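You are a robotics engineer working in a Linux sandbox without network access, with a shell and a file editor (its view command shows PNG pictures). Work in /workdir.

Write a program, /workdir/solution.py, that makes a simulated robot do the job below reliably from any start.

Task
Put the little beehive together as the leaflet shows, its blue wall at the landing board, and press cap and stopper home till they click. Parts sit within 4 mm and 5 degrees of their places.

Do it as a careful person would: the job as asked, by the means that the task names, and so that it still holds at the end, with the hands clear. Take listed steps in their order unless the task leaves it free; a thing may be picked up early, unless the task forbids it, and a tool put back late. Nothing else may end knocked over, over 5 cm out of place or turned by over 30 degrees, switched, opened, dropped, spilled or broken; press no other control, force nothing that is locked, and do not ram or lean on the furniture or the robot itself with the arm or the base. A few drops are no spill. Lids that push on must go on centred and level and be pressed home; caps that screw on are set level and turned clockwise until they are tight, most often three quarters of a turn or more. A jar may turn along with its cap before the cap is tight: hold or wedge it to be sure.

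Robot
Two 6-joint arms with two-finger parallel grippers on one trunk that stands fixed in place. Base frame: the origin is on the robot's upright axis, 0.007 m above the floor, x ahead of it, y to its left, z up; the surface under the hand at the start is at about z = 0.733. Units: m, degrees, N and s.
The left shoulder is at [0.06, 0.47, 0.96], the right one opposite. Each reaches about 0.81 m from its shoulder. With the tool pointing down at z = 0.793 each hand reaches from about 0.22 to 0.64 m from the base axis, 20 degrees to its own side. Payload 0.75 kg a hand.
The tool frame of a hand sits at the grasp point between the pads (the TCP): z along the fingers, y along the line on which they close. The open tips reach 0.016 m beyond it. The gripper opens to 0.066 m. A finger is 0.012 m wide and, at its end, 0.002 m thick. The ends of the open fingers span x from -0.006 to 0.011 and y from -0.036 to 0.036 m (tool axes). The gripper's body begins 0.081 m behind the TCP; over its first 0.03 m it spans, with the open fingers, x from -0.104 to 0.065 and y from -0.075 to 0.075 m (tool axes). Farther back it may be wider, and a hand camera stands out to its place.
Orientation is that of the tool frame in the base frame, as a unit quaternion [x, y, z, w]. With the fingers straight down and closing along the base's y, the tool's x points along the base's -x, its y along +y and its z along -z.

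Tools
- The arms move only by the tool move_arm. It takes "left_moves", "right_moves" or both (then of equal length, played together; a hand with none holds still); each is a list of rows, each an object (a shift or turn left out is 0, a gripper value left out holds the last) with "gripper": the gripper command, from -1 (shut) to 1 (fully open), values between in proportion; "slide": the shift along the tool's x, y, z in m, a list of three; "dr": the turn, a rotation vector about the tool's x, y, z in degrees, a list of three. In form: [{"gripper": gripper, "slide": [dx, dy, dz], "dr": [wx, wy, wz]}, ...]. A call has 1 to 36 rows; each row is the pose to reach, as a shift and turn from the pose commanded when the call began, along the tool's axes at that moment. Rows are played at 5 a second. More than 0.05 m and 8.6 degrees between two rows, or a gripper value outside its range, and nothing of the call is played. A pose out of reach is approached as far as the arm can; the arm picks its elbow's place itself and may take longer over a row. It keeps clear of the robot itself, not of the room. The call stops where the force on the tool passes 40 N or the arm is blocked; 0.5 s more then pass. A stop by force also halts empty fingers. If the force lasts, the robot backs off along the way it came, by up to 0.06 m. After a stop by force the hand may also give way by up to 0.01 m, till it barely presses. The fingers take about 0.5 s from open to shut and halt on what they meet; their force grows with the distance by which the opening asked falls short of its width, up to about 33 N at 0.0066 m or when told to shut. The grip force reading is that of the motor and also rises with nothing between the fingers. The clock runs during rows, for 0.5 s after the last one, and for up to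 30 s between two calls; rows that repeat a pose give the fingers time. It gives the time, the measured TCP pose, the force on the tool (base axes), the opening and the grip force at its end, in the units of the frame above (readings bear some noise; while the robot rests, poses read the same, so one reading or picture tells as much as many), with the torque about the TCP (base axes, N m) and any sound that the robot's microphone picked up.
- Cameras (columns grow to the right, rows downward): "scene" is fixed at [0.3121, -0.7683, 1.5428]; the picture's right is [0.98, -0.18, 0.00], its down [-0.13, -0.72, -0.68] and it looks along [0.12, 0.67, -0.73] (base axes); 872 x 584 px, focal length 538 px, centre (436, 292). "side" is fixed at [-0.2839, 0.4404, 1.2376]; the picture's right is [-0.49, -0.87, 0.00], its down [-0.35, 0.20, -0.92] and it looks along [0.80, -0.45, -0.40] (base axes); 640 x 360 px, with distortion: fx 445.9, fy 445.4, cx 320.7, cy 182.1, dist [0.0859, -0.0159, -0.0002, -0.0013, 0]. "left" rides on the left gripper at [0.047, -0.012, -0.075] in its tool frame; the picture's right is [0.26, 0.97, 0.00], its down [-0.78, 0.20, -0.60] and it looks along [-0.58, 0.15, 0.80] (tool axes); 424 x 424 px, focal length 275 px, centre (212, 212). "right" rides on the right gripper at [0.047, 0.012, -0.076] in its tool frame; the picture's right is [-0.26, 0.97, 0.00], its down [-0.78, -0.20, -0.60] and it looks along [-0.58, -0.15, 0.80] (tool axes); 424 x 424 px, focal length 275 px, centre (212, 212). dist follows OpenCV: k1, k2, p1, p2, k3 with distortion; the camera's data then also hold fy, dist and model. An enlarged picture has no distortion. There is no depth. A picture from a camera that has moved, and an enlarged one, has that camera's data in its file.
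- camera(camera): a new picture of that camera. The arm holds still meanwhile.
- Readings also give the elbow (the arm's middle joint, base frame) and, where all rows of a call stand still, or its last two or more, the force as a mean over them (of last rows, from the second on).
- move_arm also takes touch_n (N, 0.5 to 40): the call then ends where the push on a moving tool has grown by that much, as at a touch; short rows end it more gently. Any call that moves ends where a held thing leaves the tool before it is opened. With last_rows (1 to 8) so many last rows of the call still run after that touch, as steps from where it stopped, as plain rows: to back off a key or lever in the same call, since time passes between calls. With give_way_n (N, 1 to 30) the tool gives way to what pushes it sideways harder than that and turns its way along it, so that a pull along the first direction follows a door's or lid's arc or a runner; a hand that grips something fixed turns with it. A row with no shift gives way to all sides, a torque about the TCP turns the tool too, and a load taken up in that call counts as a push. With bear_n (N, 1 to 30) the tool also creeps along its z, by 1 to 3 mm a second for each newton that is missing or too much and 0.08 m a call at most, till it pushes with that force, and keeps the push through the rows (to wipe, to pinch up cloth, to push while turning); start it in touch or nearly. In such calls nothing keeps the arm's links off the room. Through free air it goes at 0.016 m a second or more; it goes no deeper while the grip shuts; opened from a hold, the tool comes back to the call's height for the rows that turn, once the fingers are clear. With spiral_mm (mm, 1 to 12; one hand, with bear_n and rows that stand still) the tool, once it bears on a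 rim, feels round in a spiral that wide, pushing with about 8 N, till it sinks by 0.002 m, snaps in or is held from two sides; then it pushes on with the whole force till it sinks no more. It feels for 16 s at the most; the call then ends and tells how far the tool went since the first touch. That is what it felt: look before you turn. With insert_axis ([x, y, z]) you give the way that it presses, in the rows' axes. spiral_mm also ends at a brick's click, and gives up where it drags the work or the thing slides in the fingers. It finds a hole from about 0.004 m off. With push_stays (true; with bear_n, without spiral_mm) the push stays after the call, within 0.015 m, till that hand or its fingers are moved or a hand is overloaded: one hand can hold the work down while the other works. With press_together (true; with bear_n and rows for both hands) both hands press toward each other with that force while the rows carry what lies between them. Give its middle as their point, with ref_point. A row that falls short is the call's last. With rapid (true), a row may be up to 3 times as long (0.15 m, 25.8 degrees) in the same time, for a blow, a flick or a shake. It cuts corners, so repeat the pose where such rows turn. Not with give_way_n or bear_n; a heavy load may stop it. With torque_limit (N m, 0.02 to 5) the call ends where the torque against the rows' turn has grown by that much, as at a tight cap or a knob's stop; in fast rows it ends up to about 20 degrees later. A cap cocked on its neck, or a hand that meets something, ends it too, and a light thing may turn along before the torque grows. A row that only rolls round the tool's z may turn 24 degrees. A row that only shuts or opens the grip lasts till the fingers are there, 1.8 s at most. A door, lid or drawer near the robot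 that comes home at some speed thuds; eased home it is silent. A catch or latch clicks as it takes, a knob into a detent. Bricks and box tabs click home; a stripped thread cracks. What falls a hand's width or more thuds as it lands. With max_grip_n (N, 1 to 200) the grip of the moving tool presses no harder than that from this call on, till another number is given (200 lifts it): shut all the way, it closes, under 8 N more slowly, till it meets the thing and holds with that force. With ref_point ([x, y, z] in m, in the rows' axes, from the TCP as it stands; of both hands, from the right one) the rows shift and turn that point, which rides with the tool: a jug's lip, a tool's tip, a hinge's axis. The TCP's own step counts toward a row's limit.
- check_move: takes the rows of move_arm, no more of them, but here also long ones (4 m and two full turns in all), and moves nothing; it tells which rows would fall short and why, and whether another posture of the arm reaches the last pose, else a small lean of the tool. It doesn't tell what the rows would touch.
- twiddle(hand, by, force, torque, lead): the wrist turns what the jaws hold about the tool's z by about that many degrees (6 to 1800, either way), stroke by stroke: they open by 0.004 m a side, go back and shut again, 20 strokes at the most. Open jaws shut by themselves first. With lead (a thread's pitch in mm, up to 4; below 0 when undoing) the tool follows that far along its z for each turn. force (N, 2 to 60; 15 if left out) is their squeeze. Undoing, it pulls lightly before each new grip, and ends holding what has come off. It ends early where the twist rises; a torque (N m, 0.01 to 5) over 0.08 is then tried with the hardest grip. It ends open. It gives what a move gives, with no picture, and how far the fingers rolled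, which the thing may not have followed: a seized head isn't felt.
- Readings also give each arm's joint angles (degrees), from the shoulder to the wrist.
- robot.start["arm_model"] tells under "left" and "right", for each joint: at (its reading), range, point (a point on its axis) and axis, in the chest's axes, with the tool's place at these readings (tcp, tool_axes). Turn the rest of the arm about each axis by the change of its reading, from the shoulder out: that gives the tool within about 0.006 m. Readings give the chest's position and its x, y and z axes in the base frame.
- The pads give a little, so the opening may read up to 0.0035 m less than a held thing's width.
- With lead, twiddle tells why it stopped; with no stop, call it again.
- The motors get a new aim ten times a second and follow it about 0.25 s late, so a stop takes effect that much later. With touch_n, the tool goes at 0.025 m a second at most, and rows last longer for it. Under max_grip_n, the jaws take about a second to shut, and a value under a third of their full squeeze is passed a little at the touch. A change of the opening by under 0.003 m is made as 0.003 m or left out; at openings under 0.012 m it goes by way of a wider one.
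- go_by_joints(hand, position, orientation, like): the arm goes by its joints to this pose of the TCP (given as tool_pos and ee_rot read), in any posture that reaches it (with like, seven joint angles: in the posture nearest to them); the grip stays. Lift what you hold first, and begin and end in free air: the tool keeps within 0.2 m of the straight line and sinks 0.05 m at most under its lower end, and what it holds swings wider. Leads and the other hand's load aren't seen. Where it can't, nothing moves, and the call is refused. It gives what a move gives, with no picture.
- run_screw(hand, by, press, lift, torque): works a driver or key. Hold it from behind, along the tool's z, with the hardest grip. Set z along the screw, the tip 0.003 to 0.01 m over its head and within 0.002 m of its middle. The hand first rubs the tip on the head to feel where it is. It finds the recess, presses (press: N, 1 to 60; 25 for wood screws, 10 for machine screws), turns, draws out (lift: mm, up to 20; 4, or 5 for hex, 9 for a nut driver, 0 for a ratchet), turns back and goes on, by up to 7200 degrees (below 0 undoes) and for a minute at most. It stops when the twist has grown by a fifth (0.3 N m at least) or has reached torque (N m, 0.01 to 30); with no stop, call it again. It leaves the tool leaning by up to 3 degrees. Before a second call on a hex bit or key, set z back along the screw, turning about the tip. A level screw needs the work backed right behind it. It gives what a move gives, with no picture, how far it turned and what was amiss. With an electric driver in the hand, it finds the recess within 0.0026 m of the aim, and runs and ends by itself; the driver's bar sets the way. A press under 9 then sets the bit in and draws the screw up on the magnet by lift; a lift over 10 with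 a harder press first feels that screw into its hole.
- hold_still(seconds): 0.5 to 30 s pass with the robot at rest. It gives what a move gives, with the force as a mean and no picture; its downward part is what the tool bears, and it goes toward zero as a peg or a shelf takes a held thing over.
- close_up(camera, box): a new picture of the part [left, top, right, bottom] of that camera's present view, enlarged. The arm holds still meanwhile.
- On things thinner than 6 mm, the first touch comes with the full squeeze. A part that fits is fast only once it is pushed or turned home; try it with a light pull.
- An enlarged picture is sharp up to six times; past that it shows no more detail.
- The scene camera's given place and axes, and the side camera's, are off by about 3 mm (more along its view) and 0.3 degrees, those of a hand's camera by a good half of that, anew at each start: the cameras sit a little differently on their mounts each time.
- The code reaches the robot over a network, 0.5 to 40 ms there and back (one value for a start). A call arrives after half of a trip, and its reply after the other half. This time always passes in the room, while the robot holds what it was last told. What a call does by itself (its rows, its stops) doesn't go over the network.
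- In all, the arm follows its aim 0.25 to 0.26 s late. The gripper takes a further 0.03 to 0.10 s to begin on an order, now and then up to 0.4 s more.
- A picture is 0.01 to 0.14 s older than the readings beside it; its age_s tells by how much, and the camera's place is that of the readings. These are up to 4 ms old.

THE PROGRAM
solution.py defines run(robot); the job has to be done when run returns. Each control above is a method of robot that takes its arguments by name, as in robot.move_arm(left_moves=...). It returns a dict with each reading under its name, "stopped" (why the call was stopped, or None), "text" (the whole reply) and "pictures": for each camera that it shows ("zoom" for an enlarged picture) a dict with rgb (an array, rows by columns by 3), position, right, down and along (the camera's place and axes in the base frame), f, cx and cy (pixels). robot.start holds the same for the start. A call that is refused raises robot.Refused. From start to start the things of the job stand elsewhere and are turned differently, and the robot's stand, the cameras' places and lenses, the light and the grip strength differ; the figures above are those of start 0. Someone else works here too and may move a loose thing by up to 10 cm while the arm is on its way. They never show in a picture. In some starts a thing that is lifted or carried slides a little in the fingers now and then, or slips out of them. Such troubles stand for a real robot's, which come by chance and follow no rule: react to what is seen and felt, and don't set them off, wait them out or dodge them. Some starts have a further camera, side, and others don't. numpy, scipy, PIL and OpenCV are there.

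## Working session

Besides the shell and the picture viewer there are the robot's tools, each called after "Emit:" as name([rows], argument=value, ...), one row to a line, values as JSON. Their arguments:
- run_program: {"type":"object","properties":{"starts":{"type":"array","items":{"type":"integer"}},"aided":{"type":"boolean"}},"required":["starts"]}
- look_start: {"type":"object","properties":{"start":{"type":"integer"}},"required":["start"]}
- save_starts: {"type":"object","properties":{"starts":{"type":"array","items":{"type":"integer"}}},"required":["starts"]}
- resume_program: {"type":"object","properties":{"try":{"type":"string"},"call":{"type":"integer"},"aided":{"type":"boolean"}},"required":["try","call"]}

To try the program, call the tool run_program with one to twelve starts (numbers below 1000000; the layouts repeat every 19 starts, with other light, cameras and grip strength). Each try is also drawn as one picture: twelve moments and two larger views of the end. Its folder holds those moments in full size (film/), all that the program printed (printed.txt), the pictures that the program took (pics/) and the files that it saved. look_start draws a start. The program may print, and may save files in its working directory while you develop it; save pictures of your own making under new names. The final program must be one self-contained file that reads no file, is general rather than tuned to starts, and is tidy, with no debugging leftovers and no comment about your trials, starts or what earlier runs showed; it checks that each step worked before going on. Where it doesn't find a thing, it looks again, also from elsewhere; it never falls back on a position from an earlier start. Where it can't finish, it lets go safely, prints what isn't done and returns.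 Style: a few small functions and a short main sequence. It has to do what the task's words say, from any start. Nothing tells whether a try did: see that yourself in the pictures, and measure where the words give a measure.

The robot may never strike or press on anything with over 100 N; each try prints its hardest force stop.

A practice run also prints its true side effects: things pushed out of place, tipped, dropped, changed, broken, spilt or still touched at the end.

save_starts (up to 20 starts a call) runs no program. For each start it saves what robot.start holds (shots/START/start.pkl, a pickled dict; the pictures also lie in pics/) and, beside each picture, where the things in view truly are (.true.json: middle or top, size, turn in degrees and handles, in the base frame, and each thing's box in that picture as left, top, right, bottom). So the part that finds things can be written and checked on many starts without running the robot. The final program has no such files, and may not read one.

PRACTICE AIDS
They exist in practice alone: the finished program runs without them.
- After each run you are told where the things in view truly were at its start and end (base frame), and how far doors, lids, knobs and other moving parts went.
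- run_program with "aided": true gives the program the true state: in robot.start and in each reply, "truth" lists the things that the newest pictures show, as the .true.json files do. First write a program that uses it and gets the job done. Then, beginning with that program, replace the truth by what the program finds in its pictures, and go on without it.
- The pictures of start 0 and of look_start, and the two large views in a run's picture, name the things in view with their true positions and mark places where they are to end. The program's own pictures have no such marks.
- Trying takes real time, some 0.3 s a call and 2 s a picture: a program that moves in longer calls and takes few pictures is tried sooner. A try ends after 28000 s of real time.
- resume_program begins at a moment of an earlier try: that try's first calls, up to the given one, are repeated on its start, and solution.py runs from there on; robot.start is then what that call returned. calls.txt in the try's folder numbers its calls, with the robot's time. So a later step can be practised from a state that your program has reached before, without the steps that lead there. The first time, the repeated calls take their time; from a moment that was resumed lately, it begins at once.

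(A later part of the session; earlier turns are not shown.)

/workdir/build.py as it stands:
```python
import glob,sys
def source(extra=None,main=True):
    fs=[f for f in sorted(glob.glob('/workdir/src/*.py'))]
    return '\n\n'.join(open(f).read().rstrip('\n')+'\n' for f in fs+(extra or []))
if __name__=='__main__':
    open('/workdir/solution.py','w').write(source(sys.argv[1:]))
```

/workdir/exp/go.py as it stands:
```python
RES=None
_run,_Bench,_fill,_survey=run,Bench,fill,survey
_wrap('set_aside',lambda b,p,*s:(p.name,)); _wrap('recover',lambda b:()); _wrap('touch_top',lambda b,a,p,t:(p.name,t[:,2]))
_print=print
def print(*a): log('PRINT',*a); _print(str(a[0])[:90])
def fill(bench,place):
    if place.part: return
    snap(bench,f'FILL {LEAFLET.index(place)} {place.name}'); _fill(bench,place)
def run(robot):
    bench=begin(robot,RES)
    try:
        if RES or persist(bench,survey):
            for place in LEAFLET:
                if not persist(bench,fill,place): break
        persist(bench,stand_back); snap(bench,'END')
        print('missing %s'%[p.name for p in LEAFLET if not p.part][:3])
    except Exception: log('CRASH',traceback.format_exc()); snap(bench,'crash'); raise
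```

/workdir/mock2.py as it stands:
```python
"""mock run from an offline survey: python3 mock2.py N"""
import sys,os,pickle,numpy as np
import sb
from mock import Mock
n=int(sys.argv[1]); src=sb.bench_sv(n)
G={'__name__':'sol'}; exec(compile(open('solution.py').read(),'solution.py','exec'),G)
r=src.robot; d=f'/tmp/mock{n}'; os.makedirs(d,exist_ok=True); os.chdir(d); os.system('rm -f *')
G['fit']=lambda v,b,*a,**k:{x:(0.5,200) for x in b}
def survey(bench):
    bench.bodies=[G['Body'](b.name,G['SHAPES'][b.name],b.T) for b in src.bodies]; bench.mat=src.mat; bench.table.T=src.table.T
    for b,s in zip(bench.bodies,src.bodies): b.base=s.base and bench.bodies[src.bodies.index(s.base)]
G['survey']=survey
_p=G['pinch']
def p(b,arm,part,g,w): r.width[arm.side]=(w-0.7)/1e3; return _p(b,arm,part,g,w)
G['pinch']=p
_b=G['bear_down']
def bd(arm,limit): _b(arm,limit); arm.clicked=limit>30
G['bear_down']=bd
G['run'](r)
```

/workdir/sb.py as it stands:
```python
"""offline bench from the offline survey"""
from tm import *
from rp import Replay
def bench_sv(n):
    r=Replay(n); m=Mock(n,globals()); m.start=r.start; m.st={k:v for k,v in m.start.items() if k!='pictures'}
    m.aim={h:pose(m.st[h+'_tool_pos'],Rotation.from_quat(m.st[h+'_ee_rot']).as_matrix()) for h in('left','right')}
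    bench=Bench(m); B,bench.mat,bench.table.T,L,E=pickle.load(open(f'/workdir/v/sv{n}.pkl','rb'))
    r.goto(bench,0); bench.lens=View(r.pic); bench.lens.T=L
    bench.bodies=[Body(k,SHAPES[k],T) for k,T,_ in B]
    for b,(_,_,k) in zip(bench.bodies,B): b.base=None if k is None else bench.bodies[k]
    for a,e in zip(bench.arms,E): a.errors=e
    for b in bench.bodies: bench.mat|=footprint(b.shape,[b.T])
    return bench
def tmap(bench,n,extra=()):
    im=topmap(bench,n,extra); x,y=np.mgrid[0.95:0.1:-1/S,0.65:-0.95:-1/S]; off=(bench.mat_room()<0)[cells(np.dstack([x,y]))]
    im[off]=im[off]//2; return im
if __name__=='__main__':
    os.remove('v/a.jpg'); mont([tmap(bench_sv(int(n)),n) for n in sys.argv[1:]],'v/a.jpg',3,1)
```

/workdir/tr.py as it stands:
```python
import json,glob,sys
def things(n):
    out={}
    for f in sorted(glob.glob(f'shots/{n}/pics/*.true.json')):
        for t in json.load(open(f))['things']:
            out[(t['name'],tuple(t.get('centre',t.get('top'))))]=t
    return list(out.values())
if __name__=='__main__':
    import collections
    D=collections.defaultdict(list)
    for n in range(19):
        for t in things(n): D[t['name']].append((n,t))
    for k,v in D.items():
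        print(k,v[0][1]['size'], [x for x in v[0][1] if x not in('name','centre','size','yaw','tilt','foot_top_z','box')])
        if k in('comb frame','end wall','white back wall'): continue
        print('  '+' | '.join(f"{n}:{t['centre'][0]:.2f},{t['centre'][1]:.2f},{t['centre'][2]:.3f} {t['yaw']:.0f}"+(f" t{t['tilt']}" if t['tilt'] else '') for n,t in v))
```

```bash
cd /workdir && cat src/h_finding.py; python3 build.py exp/devkit.py exp/go.py; (timeout 400 python3 mock2.py 5 | tail -3) & (timeout 400 python3 mock2.py 12 | tail -3); wait
```

```text
# ---------------------------------------------------------------- finding things

LIKELY, CERTAIN = 0.13, 0.24  # how well edges and colours must agree with a thing


def lying(shape):
    """The attitudes in which a shape can rest on a table, each with its middle over the origin."""
    hull, found = Solid(shape.corners / MM, "mat"), []
    for *normal, distance in hull.planes:
        T = pose((0, 0, -distance), Rotation.align_vectors([-UP], [normal])[0].as_matrix())
        T = pose(-apply(T, shape.middle) * [1, 1, 0]) @ T
        corners = apply(T, hull.corners)
        foot = cv2.convexHull(np.float32(corners[corners[:, 2] < 0.05 * MM, :2] / MM))
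        steadiness = cv2.pointPolygonTest(foot, (0, 0), True) * MM / apply(T, shape.middle)[2]
        found.append((steadiness, T))
    kept = []
    for steadiness, T in sorted(found, key=lambda item: -item[0]):
        if steadiness > 0.03 and all(T[2, :3] @ other[2, :3] < 0.6 for other in kept):
            kept.append(T)
    return kept


def merged(bodies):
    """One shape for a group of bodies, in the frame of the first."""
    return Shape([Solid(apply(inv(bodies[0].T) @ body.T, solid.corners) / MM, solid.paint)
                  for body in bodies for solid in body.shape.solids])


def unexplained(view, pixels, known):
    """The paints at a grid of pixels, and which of them show a known body or lie beyond the picture."""
    paints = view.paints(pixels)
    _, owner, paint, _ = trace(view, pixels.reshape(-1, 2), known)
    fits = paints.reshape(len(paint), -1)[np.arange(len(paint)), paint] > 0.2
    return paints, (fits & (owner >= 0)).reshape(pixels.shape[:2]) | ~view.shows(pixels)


def guesses(view, shape, attitudes, level, known, count=5):
    """Poses on the table at which the colours in a view suit the shape, with their scores."""
    height = level + np.mean([apply(T, shape.middle)[2] for T in attitudes])
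    pitch = min(shape.radius / 4, 12 * MM)
    ground = np.moveaxis(np.mgrid[0.15:1.0:pitch, -0.95:0.95:pitch, height:height + 1:2][..., 0], 0, -1)
    pixels, depth = view.project(ground)
    paints, taken = unexplained(view, pixels, known)
    paints[taken] = 0
    sizes = np.zeros(len(PAINTS))
    for solid, (_, half) in zip(shape.solids, shape.blocks):
        sizes[PAINTS.index(solid.paint)] += np.sort(half)[1:].prod()
    blur = lambda image, k: cv2.GaussianBlur(image, (0, 0), k * shape.radius / pitch)
    presence = np.exp(np.log(blur(paints, 0.4) + 0.01) @ sizes / sizes.sum()) * np.minimum(blur(paints[..., 0], 1), 0.25)
    found = []
    for _ in range(count):
        cell = np.unravel_index(presence.argmax(), presence.shape)
        if presence[cell] < 0.005:
            break
        presence[np.linalg.norm(ground - ground[cell], axis=2) < shape.radius * 0.9] = 0
        lattice = pixels[cell] + np.mgrid[-24:25, -24:25].T * view.f * shape.radius / depth[cell] / 13
        patch, taken = unexplained(view, lattice, known)
        patch[..., 0] = 0.6 * patch[..., 0] + 0.4 * (1 - patch[..., sizes.argmax()])
        patch[taken] = [0.7] + [0.25] * (len(PAINTS) - 1)
        for attitude, yaw in itertools.product(attitudes, range(0, 360, 15 if shape.radius > 0.03 else 90)):
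            T = pose((*ground[cell][:2], level)) @ turn("z", yaw) @ attitude
            _, owner, paint, _ = trace(view, lattice[9:-9, 9:-9].reshape(-1, 2), [Body("guess", shape, T)])
            inside, paint = np.float32(owner == 0).reshape(31, 31), paint.reshape(31, 31)
            ring = cv2.dilate(inside, np.ones((5, 5))) - inside
            weight = inside / (inside.sum() + 1) * 0.6 + ring / (ring.sum() + 1) * 0.4
            scores = sum(cv2.matchTemplate(patch[..., k], weight * (paint == k), cv2.TM_CCORR) for k in np.unique(paint))
            ray = view.rays(lattice[15:, 15:][np.unravel_index(scores.argmax(), scores.shape)])
            spot = view.T[:3, 3] + ray * (height - view.T[2, 3]) / ray[2]
            found.append((scores.max(), pose(spot - ground[cell]) @ T))
    return found


def agreement(view, bodies, others):
    """How well the colours agree where the bodies should show, and the share of them that shows."""
    corners = view.project(np.vstack([body.corners for body in bodies]))[0]
    lattice = corners.min(0) + np.mgrid[0:1:32j, 0:1:32j].T * np.ptp(corners, axis=0)
    pixels = lattice.reshape(-1, 2)
    depth, owner, paint, _ = trace(view, pixels, bodies)
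    shown = (owner >= 0) & (owner < len(bodies)) & view.shows(pixels) & (depth < trace(view, pixels, others)[0] + 2 * MM)
    fits = view.paints(lattice).reshape(len(pixels), -1)[shown, paint[shown]]
    return np.minimum(fits * 3, 1).sum() / (shown.sum() + 3), min(shown.mean() / 0.55, 1)


def attitudes_of(name, fallen):
    """How a thing may stand, lie or lean when it is laid out, or when it may have fallen."""
    shape = SHAPES[name]
    if "slide" in name:
        return [*lying(shape)[:4 if fallen else 2], shift(z=19) @ turn("x", 53) @ pose(-shape.middle)]
    return lying(shape) if fallen and name in PINCHES and name != "floor" else [pose(-shape.middle * [1, 1, 0])]


def free_slots(bench, name):
    """The empty seats in racks, holder and hive that a part of this kind may be in, each with what it belongs to."""
    slots = [(rack, seat) for rack, stock in (*STOCK.items(), *SLOTS.items()) for kind, seat in stock if kind == name]
    slots += [("floor", seat) for place in LEAFLET if place.name == name and place.base for seat in place.seats[:1]]
    return [(base, seat) for rack, seat in slots for base in bench.named(rack)
            if all(apart(other.T, base.T @ seat)[0] > 15 for other in bench.named(name))]


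class Search:
    """The search for a group of bodies, with the wide and the enlarged pictures that it has used so far."""

    def __init__(self, bench, group, fallen):
        self.bench, self.group, self.body, self.shape = bench, group, group[0], merged(group)
        self.attitudes, self.last = attitudes_of(self.body.name, fallen), [self.body.T] * fallen
        self.merit, self.views, self.zooms = 0.0, [], []

    def pictures_of(self, trial, owner):
        """The enlarged pictures, from different outlooks, that show the bodies best."""
        middle, view = apply(trial[0].T, self.shape.middle), self.views[-1]
        near = {wide: zoom for spot, wide, zoom in self.zooms if np.linalg.norm(spot - middle) < 0.5 * self.shape.radius}
        worth = lambda picture: np.prod(agreement(picture, trial, self.bench.bodies))
        if view not in near and worth(view) > 0.08:
            near[view] = self.bench.shoot(owner, around(middle, 0.85 * self.shape.radius / MM))
            self.zooms.append((middle, view, near[view]))
        return sorted(near.values(), key=worth)[-3:]

    def trial(self, T, owner):
        """Fits the bodies from a guessed pose; gives how well they then agree, their pose and how much of them was seen."""
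        trial, known = [Body(body.name, body.shape, T @ inv(self.body.T) @ body.T) for body in self.group], self.bench.bodies
        tilt = 0 if T[2, 2] > 0.999 and "slide" not in self.body.name else 4
        play = Play(trial, spread((7, 7, 3 if tilt or len(self.views) == 1 else 1), (tilt, tilt, 6)), apply(T, self.shape.middle))
        if T is not self.body.T:
            fit(self.views[-1:], trial, [play], known, (12, 9), 3)
        zooms = self.pictures_of(trial, owner)
        if not zooms:
            return 0.0, T, 0.0
        lenses = [Play([zoom], spread(1.5, 0)) for zoom in zooms]
        support = fit(zooms, trial, [play, *lenses], known, (24, 10, 5)).values()
        (colour, shown), overall = [np.transpose([agreement(view, trial, known) for view in views]) + 1e-6
                                    for views in (zooms, self.views)]
        for lens in lenses:
            lens.set(np.zeros(3))
        merit = sum(share * n for share, n in support) / (sum(n for _, n in support) + 5) * np.tanh(2 * shown.sum())
        merit *= np.average(colour, weights=shown) ** 2 * min(np.average(overall[0], weights=overall[1]) / 0.6, 1) ** 2
        sunk = trial[0].corners[:, 2].min() - apply(T, self.body.shape.corners)[:, 2].min()
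        return merit * np.exp(-(sunk / (10 * MM)) ** 4), trial[0].T, shown.sum()

    def go_on(self, owner, view):
        """Puts the bodies where they agree best with this view and the earlier ones; tells whether that is certain."""
        bench, body = self.bench, self.body
        self.views.append(view)
        ranked = guesses(view, self.shape, self.attitudes, bench.table.T[2, 3], bench.bodies)
        ranked = sorted((guess for guess in ranked if bench.on_table(apply(guess[1], self.shape.middle))), key=first)[::-1]
        starts = [body.T] * int(self.merit > 0) + self.last
        for score, T in ranked:
            new = not any(np.less(apart(T, other), (25, 20)).all() for other in starts)
            if new and len(starts) < 8 and score > max(0.42, ranked[0][0] - 0.15):
                starts.append(T)
        found = [(0.0, body.T, 0.0, None), *((*self.trial(T, owner), None) for T in starts)]
        if starts and body.name == "floor":
            found.append((*self.trial(max(found, key=first)[1] @ turn("z", 180), owner), None))
        for base, seat in free_slots(bench, body.name):
            merit, T, seen = self.trial(base.T @ seat, owner)
            found.append((1.6 * merit * (apart(T, base.T @ seat)[0] < 8), T, seen, base))
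        self.merit, T, seen, body.base = max(found, key=first)
        move(self.group, T)
        return self.merit > CERTAIN and seen > 1.1


def level_table(bench):
    """Puts all that is known on one level table, and sets the fixed camera's lean by it."""
    grounds = [body for body in bench.bodies if not body.base]
    level = np.median([body.corners[:, 2].min() for body in grounds])
    for ground in grounds:
        ray = ground.middle - bench.lens.T[:3, 3]
        move(bench.group(ground), pose(ray * (level - ground.corners[:, 2].min()) / ray[2]) @ ground.T)
    views = [bench.shoot(bench, apply(ground.T, merged(bench.group(ground)).corners)) for ground in grounds]
    plays = [Play(bench.group(ground), spread((3, 3, 0), (0, 0, 0.5))) for ground in grounds]
    plays += [Play(bench.bodies, spread((0, 0, 3), 0)), Play([bench.lens, *views], spread(0, (0.25, 0.25, 0)))]
    fit(views, bench.bodies, plays, limits=(8, 8, 5))
    bench.table.T = pose(grounds[0].corners.min(0) * UP)


def outlooks(bench):
    """The hands' cameras in turn, from several places high over the table."""
    for arm in [arm for arm in bench.arms[::-1] if not arm.held]:
        inward = -np.sign(arm.shoulder[1])
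        for waist, pitch, elbow, bend, roll in ((30, -5, 90, 95, 0), (50, 15, 65, 115, 35), (10, 22, 55, 105, -80)):
            travel(bench, arm, forward(arm.shoulder, np.array([inward * waist, pitch, elbow, 0, bend, inward * roll]) * DEG)[0])
            yield arm
        park(bench, arm)


def look_for(bench, owner, searches):
    """Looks with one camera for the things that are lost or in doubt."""
    view = bench.glance(owner)
    bench.chart(view)
    for search in list(searches):
        bench.bodies = [body for body in bench.bodies if body not in search.group]
        if search.go_on(owner, view):
            searches.remove(search)
        if search.merit > LIKELY:
            bench.bodies += search.group


def outlooks_on(bench, points):
    """The hands' cameras in turn, each time from a place where it looks down on the next of these points."""
    for point in points:
        choices = []
        for arm in [arm for arm in bench.arms if not arm.held]:
            q = bench.random.uniform((-90, -30, 35, -60, 20, -150), (90, 65, 140, 60, 120, 150), (20000, 6)) * DEG
            lenses = forward(arm.shoulder, q)[0] @ arm.mount
            ray, seen = point - lenses[:, :3, 3], unit((inv(lenses) @ np.r_[point, 1])[:, :3])
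            cost = 2 * np.linalg.norm(seen - unit(np.array([0, -0.35, 1])), axis=1) + 3 * np.linalg.norm(ray + 0.28 * UP, axis=1)
            few = np.argsort(cost)[:40]
            choices += [(cost[k], arm, q[k]) for k in few[clearance(bench, arm, q[few]) > 45 * MM][:1]]
        for _, arm, q in sorted(choices, key=first)[:1]:
            travel(bench, arm, forward(arm.shoulder, q)[0])
            yield arm
            park(bench, arm)


def find_lost(bench):
    """Searches for the things that are lost, first about where they were last, from as many places as it takes."""
    searches = [Search(bench, group, fallen=True) for group in bench.lost]
    spots = [group[0].middle * [1, 1, 0] + bench.table.T[:3, 3] + bench.random.normal(size=3) * [stray, stray, 0]
             for stray in (0, 0.1, 0.15) for group in bench.lost]
    owners = itertools.chain([bench], outlooks_on(bench, spots), outlooks(bench))
    while searches and (owner := next(owners, None)):
        look_for(bench, owner, searches)
    bench.lost = [group for group in bench.lost if group[0] not in bench.bodies]


def take_stock(bench):
    """Checks that things are where they are thought to be, large ones first, and searches for those that are not."""
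    for arm in bench.arms:
        park(bench, arm)
    things = sorted(bench.resting(*(place.part for place in LEAFLET)), key=lambda body: -body.shape.radius)
    support = bench.look(things[0], around([body.middle for body in things], 50)) if things else {}
    for body in things:
        if body in bench.bodies and support[body][0] < 0.2 and astray(bench.look(body, scale=4)[body]):
            bench.lose(body)
            if body.shape.radius > 0.1:
                look_for(bench, bench, [Search(bench, bench.lost[-1], fallen=True)])
    find_lost(bench)


def survey(bench):
    """Finds everything on the table."""
    bench.bodies, bench.lost = [], []
    for name in ("floor", "roof", "crown board", "wall rack", "frame rack", "holder", "feeder",
                 "yellow slide", "green slide", "cage", "stopper", "cap"):
        ground = Body(name, SHAPES[name], shift(x=450))
        bench.lost.append([ground, *(Body(kind, SHAPES[kind], ground.T @ seat, ground) for kind, seat in STOCK.get(name, ()))])
    searches = [Search(bench, group, fallen=False) for group in bench.lost]
    for arm in bench.arms:
        park(bench, arm)
    look_for(bench, bench, searches)
    if bench.bodies:
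        level_table(bench)
    for arm in outlooks(bench):
        look_for(bench, arm, searches)
    bench.lost = [group for group in bench.lost if group[0] not in bench.bodies]
    for body in bench.bodies:
        body.home = body.T
        bench.mat |= footprint(body.shape, [body.T])
the fingers missed the yellow slide
the fingers missed the yellow slide
missing ['white wall', 'blue wall', 'end wall']
the fingers missed the yellow slide
the fingers missed the yellow slide
missing ['white wall', 'blue wall', 'end wall']
```

```bash
cd /workdir && cat mock2.py; ls /tmp/mock5; head -60 /tmp/mock5/log.txt | cut -c1-220
```

```text
"""mock run from an offline survey: python3 mock2.py N"""
import sys,os,pickle,numpy as np
import sb
from mock import Mock
n=int(sys.argv[1]); src=sb.bench_sv(n)
G={'__name__':'sol'}; exec(compile(open('solution.py').read(),'solution.py','exec'),G)
r=src.robot; d=f'/tmp/mock{n}'; os.makedirs(d,exist_ok=True); os.chdir(d); os.system('rm -f *')
G['fit']=lambda v,b,*a,**k:{x:(0.5,200) for x in b}
def survey(bench):
    bench.bodies=[G['Body'](b.name,G['SHAPES'][b.name],b.T) for b in src.bodies]; bench.mat=src.mat; bench.table.T=src.table.T
    for b,s in zip(bench.bodies,src.bodies): b.base=s.base and bench.bodies[src.bodies.index(s.base)]
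G['survey']=survey
_p=G['pinch']
def p(b,arm,part,g,w): r.width[arm.side]=(w-0.7)/1e3; return _p(b,arm,part,g,w)
G['pinch']=p
_b=G['bear_down']
def bd(arm,limit): _b(arm,limit); arm.clicked=limit>30
G['bear_down']=bd
G['run'](r)
follow.pkl
log.txt
look0003.pkl
look0010.pkl
look0015.pkl
look0025.pkl
look0027.pkl
look0032.pkl
look0037.pkl
look0047.pkl
look0049.pkl
look0054.pkl
look0059.pkl
look0069.pkl
look0072.pkl
look0077.pkl
look0082.pkl
look0092.pkl
look0095.pkl
look0100.pkl
look0105.pkl
look0115.pkl
look0117.pkl
look0123.pkl
look0128.pkl
look0139.pkl
look0141.pkl
look0146.pkl
look0151.pkl
snap0000.pkl
snap0025.pkl
snap0047.pkl
snap0069.pkl
snap0092.pkl
snap0115.pkl
snap0139.pkl
snap0155.pkl
[0 0] SNAP FILL 0 white wall call 0 clock 0.0
[0 4]    drag plan floor cost 30.1 merit 17.0 from 208.4 [-129.8  -67.5  -32.9] 13 ['yellow slide', 'cage', 'cap']
[0 5] SET_ASIDE cage
[3 5] look cage 0.50/200 moved [0. 0. 0. 0. 0. 0.] 3 views all 0.50 cpu 0.0
[4 5] PINCH right cage lean 0 at [ 0.  0. 57.] z [ 0.  0. -1.] y [-1.  0.  0.] 26.2 q [38.2 34.5 87.8 -0.  57.7 25.6]
[10 5] look cage 0.50/200 moved [0. 0. 0. 0. 0. 0.] 5 views all 0.50 cpu 0.0
[15 5] look cage 0.50/200 moved [0. 0. 0. 0. 0. 0.] 4 views all 0.50 cpu 0.0
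[15 5] settle right 0 calls miss 0.27 [ 0.3 -0.3 -2.   0.3  0.2  0. ]
[16 5] settle right 0 calls miss 0.19 [-0.2  0.2  0.  -0.  -0.   0. ]
[18 5] PRINT the fingers missed the cage
[18 5] RECOVER
[25 5] look floor 0.50/200 moved [0. 0. 0. 0. 0. 0.] 4 views all 0.50 cpu 0.0
[25 5] SNAP FILL 0 white wall call 25 clock 15.900000000000002
[25 7]    drag plan floor cost 31.7 merit 18.3 from 208.4 [-121.4  -69.4  -26.6] 14 ['yellow slide', 'cage', 'cap']
[25 8] SET_ASIDE yellow slide
[27 9] look yellow slide 0.50/200 moved [0. 0. 0. 0. 0. 0.] 2 views all 0.50 cpu 0.0
[27 10] PINCH right yellow slide lean 0 at [  0.  -12.5  72. ] z [0. 1. 0.] y [-1.  0.  0.] 15.0 q [ 18.8  29.1 108.9   1.   41.5  57. ]
[32 10] look yellow slide 0.50/200 moved [0. 0. 0. 0. 0. 0.] 4 views all 0.50 cpu 0.0
[37 10] look yellow slide 0.50/200 moved [0. 0. 0. 0. 0. 0.] 4 views all 0.50 cpu 0.0
[37 10] settle right 0 calls miss 0.25 [ 0.6 -0.1 -1.7  0.1 -0.  -0.2]
[38 10] settle right 0 calls miss 0.14 [-0.   0.2  0.  -0.  -0.   0.1]
[40 10] PRINT the fingers missed the yellow slide
[40 10] RECOVER
[47 10] look floor 0.50/200 moved [0. 0. 0. 0. 0. 0.] 4 views all 0.50 cpu 0.0
[47 10] SNAP FILL 0 white wall call 47 clock 31.299999999999997
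[47 12]    drag plan floor cost 32.6 merit 19.5 from 208.4 [-123.9  -63.7  -39.5] 13 ['yellow slide', 'cage', 'cap']
[47 13] SET_ASIDE yellow slide
[49 14] look yellow slide 0.50/200 moved [0. 0. 0. 0. 0. 0.] 2 views all 0.50 cpu 0.0
[49 15] PINCH right yellow slide lean 0 at [ 0. -9. 72.] z [ 0.  1. -0.] y [ 0. -0. -1.] 15.7 q [ 19.4  29.8 108.6   1.   41.1 -32.4]
[54 15] look yellow slide 0.50/200 moved [0. 0. 0. 0. 0. 0.] 4 views all 0.50 cpu 0.0
[59 15] look yellow slide 0.50/200 moved [0. 0. 0. 0. 0. 0.] 4 views all 0.50 cpu 0.0
[59 15] settle right 0 calls miss 0.27 [ 0.2 -0.2 -1.9  0.  -0.  -0. ]
[60 15] settle right 0 calls miss 0.02 [ 0. -0.  0. -0. -0.  0.]
[62 15] PRINT the fingers missed the yellow slide
[62 15] RECOVER
[69 15] look floor 0.50/200 moved [0. 0. 0. 0. 0. 0.] 4 views all 0.50 cpu 0.0
[69 15] SNAP FILL 0 white wall call 69 clock 45.29999999999999
[69 17]    drag plan floor cost 30.9 merit 17.7 from 208.4 [-127.6  -63.9  -32.7] 13 ['yellow slide', 'cage', 'cap']
[69 17] SET_ASIDE cage
[72 17] look cage 0.50/200 moved [0. 0. 0. 0. 0. 0.] 3 views all 0.50 cpu 0.0
[72 18] PINCH right cage lean 0 at [ 0.  0. 57.] z [ 0.  0. -1.] y [ 0. -1.  0.] 26.2 q [ 38.7  34.2  88.2  -0.   57.5 -63.9]
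[77 18] look cage 0.50/200 moved [0. 0. 0. 0. 0. 0.] 4 views all 0.50 cpu 0.0
[82 18] look cage 0.50/200 moved [0. 0. 0. 0. 0. 0.] 4 views all 0.50 cpu 0.0
[82 18] settle right 0 calls miss 0.27 [ 0.1 -0.1 -2.   0.  -0.  -0. ]
[83 18] settle right 0 calls miss 0.07 [-0.1  0.1  0.   0.   0.   0. ]
[85 18] PRINT the fingers missed the cage
[85 18] RECOVER
[92 18] look floor 0.50/200 moved [0. 0. 0. 0. 0. 0.] 4 views all 0.50 cpu 0.0
[92 18] SNAP FILL 0 white wall call 92 clock 58.499999999999986
[92 20]    drag plan floor cost 33.3 merit 18.9 from 208.4 [-118.3 -116.9  -57.3] 19 ['yellow slide', 'cage', 'cap']
[92 20] SET_ASIDE cage
[95 20] look cage 0.50/200 moved [0. 0. 0. 0. 0. 0.] 3 views all 0.50 cpu 0.0
[95 20] PINCH right cage lean 0 at [ 0.  0. 57.] z [ 0.  0. -1.] y [0. 1. 0.] 26.2 q [ 38.   33.8  89.   -0.   57.2 115.5]
[100 20] look cage 0.50/200 moved [0. 0. 0. 0. 0. 0.] 4 views all 0.50 cpu 0.0
[105 20] look cage 0.50/200 moved [0. 0. 0. 0. 0. 0.] 4 views all 0.50 cpu 0.0
[105 20] settle right 0 calls miss 0.28 [ 0.1 -0.1 -2.  -0.  -0.  -0. ]
[106 20] settle right 0 calls miss 0.02 [-0.  0.  0. -0. -0.  0.]
[108 20] PRINT the fingers missed the cage
[108 20] RECOVER
[115 21] look floor 0.50/200 moved [0. 0. 0. 0. 0. 0.] 4 views all 0.50 cpu 0.0
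```

```bash
cd /workdir && cat mock.py | head -60; python3 - <<'E'
s=open('mock2.py').read()
s=s.replace("def p(b,arm,part,g,w): r.width[arm.side]=(w-0.7)/1e3; return _p(b,arm,part,g,w)","def p(b,arm,part,k,lean=0): r.width[arm.side]=(G['grasps_of'](part.name).width[k]-0.7)/1e3; return _p(b,arm,part,k,lean)")
open('mock2.py','w').write(s)
E
(timeout 400 python3 mock2.py 5 | tail -3) & (timeout 400 python3 mock2.py 12 | tail -3); wait
```

```text
"""kinematic stand-in for the robot: python3 mock.py START [real-look]  (runs solution.py in /tmp/mock)"""
import sys,os,pickle,numpy as np
from scipy.spatial.transform import Rotation
from tr import things
class Mock:
    class Refused(Exception): pass
    def __init__(s,n,G):
        s.G=G; s.start=pickle.load(open(f'/workdir/shots/{n}/start.pkl','rb')); s.start['truth']=things(n); s.st={k:v for k,v in s.start.items() if k!='pictures'}
        s.aim={h:G['pose'](s.st[h+'_tool_pos'],Rotation.from_quat(s.st[h+'_ee_rot']).as_matrix()) for h in('left','right')}; s.width={'left':0,'right':0}
    def reply(s,**k): return {**s.st,'stopped':None,'text':'',**k}
    def move_arm(s,**k):
        G=s.G
        for h in('left','right'):
            rows=k.get(h+'_moves')
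            if not rows: continue
            assert len(rows)<=36; A=P=s.aim[h]
            for r in rows:
                N=A@G['pose'](r.get('slide',(0,0,0)),Rotation.from_rotvec(r.get('dr',(0,0,0)),degrees=True).as_matrix()); d=G['apart'](P,N); assert d[0]<=50 and d[1]<=8.6,d; P=N
                if 'gripper' in r: s.st[h+'_finger_gap']=max(0.033*(1+r['gripper']),s.width[h])
            s.aim[h]=P; s.st[h+'_tool_pos']=P[:3,3].copy(); s.st[h+'_ee_rot']=Rotation.from_matrix(P[:3,:3]).as_quat(); s.st['clock']+=0.5+0.2*len(rows)
        return s.reply(text='click' if os.environ.get('CLICK') else '')
    def hold_still(s,seconds): return s.reply()
    def camera(s,camera): return s.reply(pictures={camera:s.start['pictures'][camera]})
    def close_up(s,camera,box):
        h,w=s.start['pictures'][camera]['rgb'].shape[:2]; assert 0<=box[0]<box[2]<=w and 0<=box[1]<box[3]<=h,box
        return dict(stopped=None,text='',pictures={'zoom':s.start['pictures'][camera]})
if __name__=='__main__':
    G={'__name__':'sol'}; exec(compile(open('solution.py').read(),'solution.py','exec'),G)
    r=Mock(int(sys.argv[1]),G); d=f'/tmp/mock{sys.argv[1]}'; os.makedirs(d,exist_ok=True); os.chdir(d); os.system('rm -f *')
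    if len(sys.argv)<3: G['fit']=lambda v,b,*a,**k:{x:(0.5,200) for x in b}
    if 'pinch' in G:
        _p=G['pinch']
        def p(b,arm,part,g,w): r.width[arm.side]=(w-0.7)/1e3; return _p(b,arm,part,g,w)
        G['pinch']=p
    G['run'](r); print(open('log.txt').read()[-3000:])
missing []
missing []
```

Emit:
run_program(starts=[100,107])

```text
start 100: the program ran to its end; ended at 1142 s after 1085 calls; force stops 1, the hardest at 40 N; side effects: none; picture: runs/026_start100/film.png
truly, at the start (base frame, m): hive floor middle [0.608, -0.164, 0.815], turned -77.0 degrees; blue front wall middle [0.667, 0.112, 0.806], turned -118.0 degrees; white back wall middle [0.711, 0.088, 0.806], turned -118.0 degrees; end wall middle [0.626, 0.133, 0.806], turned -118.0 degrees; end wall middle [0.589, 0.153, 0.806], turned -118.0 degrees; yellow entrance slide middle [0.421, -0.314, 0.756], turned -129.0 degrees; green vent slide middle [0.331, -0.127, 0.766], turned 62.0 degrees; comb frame middle [0.458, 0.269, 0.796], turned -102.0 degrees; comb frame middle [0.449, 0.225, 0.796], turned -102.0 degrees; comb frame middle [0.44, 0.182, 0.796], turned -102.0 degrees; comb frame middle [0.431, 0.139, 0.796], turned -102.0 degrees; black feeder middle [0.474, 0.354, 0.79], turned -136.0 degrees; sugar slab middle [0.412, 0.048, 0.792], turned -102.0 degrees; crown board middle [0.358, -0.556, 0.759], turned -94.0 degrees; queen cage middle [0.437, -0.175, 0.783], turned 110.0 degrees; hive roof middle [0.577, -0.522, 0.782], turned -110.0 degrees
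truly, at the end (base frame, m): hive floor middle [0.483, -0.229, 0.815], turned -93.0 degrees; blue front wall middle [0.627, 0.212, 0.848], turned -175.0 degrees; white back wall middle [0.56, -0.233, 0.83], turned 87.0 degrees; end wall middle [0.623, 0.259, 0.848], turned -175.0 degrees; end wall middle [0.618, 0.312, 0.848], turned -175.0 degrees; yellow entrance slide middle [0.459, -0.725, 0.756], turned -129.0 degrees; green vent slide middle [0.331, -0.127, 0.766], turned 62.0 degrees; comb frame middle [0.458, 0.274, 0.796], turned -102.0 degrees; comb frame middle [0.449, 0.226, 0.796], turned -102.0 degrees; comb frame middle [0.44, 0.182, 0.796], turned -102.0 degrees; comb frame middle [0.431, 0.139, 0.796], turned -102.0 degrees; black feeder middle [0.474, 0.354, 0.79], turned -136.0 degrees; sugar slab middle [0.412, 0.048, 0.792], turned -102.0 degrees; crown board middle [0.358, -0.556, 0.759], turned -94.0 degrees; queen cage middle [0.347, -0.358, 0.783], turned 127.0 degrees; hive roof middle [0.577, -0.522, 0.782], turned -110.0 degrees
the white wall is not where it was
the fingers do not get round the white wall
the fingers missed the white wall
the fingers missed the white wall
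the wall rack is not where it was
stopped in row 5 (left hand): the force on the tool passed its limit at 40 N (the readings
the blue wall is not to be seen
the blue wall is out of reach
the blue wall is out of reach
the blue wall is out of reach
the blue wall is out of reach
the blue wall is out of reach
the blue wall is out of reach
missing ['blue wall', 'end wall', 'end wall']

start 107: the program ran to its end; ended at 1398 s after 1614 calls; force stops 3, the hardest at 41 N; side effects: none; picture: runs/026_start107/film.png
truly, at the start (base frame, m): hive floor middle [0.474, -0.154, 0.799], turned -85.0 degrees; blue front wall middle [0.526, 0.146, 0.79], turned -74.0 degrees; white back wall middle [0.574, 0.16, 0.79], turned -74.0 degrees; end wall middle [0.482, 0.133, 0.79], turned -74.0 degrees; end wall middle [0.442, 0.122, 0.79], turned -74.0 degrees; yellow entrance slide middle [0.447, -0.345, 0.735], turned -59.0 degrees; green vent slide middle [0.33, -0.078, 0.735], turned -67.0 degrees; comb frame middle [0.313, 0.242, 0.78], turned -103.0 degrees; comb frame middle [0.303, 0.199, 0.78], turned -103.0 degrees; comb frame middle [0.293, 0.156, 0.78], turned -103.0 degrees; comb frame middle [0.283, 0.113, 0.78], turned -103.0 degrees; black feeder middle [0.272, 0.067, 0.78], turned -103.0 degrees; sugar slab middle [0.262, 0.022, 0.776], turned -103.0 degrees; crown board middle [0.237, -0.432, 0.743], turned -93.0 degrees; queen cage middle [0.276, -0.283, 0.767], turned 40.0 degrees; hive roof middle [0.496, -0.546, 0.766], turned 12.0 degrees
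truly, at the end (base frame, m): hive floor middle [0.429, -0.248, 0.799], turned -81.0 degrees; blue front wall middle [0.38, -0.255, 0.814], turned -81.0 degrees; white back wall middle [0.504, -0.236, 0.814], turned 99.0 degrees; end wall middle [0.427, -0.146, 0.814], turned -171.0 degrees; end wall middle [0.458, -0.346, 0.814], turned 9.0 degrees; yellow entrance slide middle [0.365, -0.257, 0.802], turned -81.0 degrees; green vent slide middle [0.519, -0.233, 0.802], turned 99.0 degrees; comb frame middle [0.43, -0.176, 0.814], turned 99.0 degrees; comb frame middle [0.448, -0.28, 0.814], turned 99.0 degrees; comb frame middle [0.436, -0.211, 0.814], turned 99.0 degrees; comb frame middle [0.443, -0.246, 0.814], turned 99.0 degrees; black feeder middle [0.453, -0.315, 0.814], turned 99.0 degrees; sugar slab middle [0.455, -0.314, 0.814], turned -80.0 degrees; crown board middle [0.442, -0.246, 0.868], turned -81.0 degrees; queen cage middle [0.439, -0.229, 0.845], turned -85.0 degrees; hive roof middle [0.442, -0.246, 0.889], turned 99.0 degrees
the yellow slide does not sit right
stopped in row 1 (right hand): the force on the tool passed its limit at 40 N (the reading
stopped in row 1 (right hand): the force on the tool passed its limit at 40 N (the reading
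the fingers missed the yellow slide
stopped in row 5 (right hand): the force on the tool passed its limit at 41 N (the reading
missing []
```

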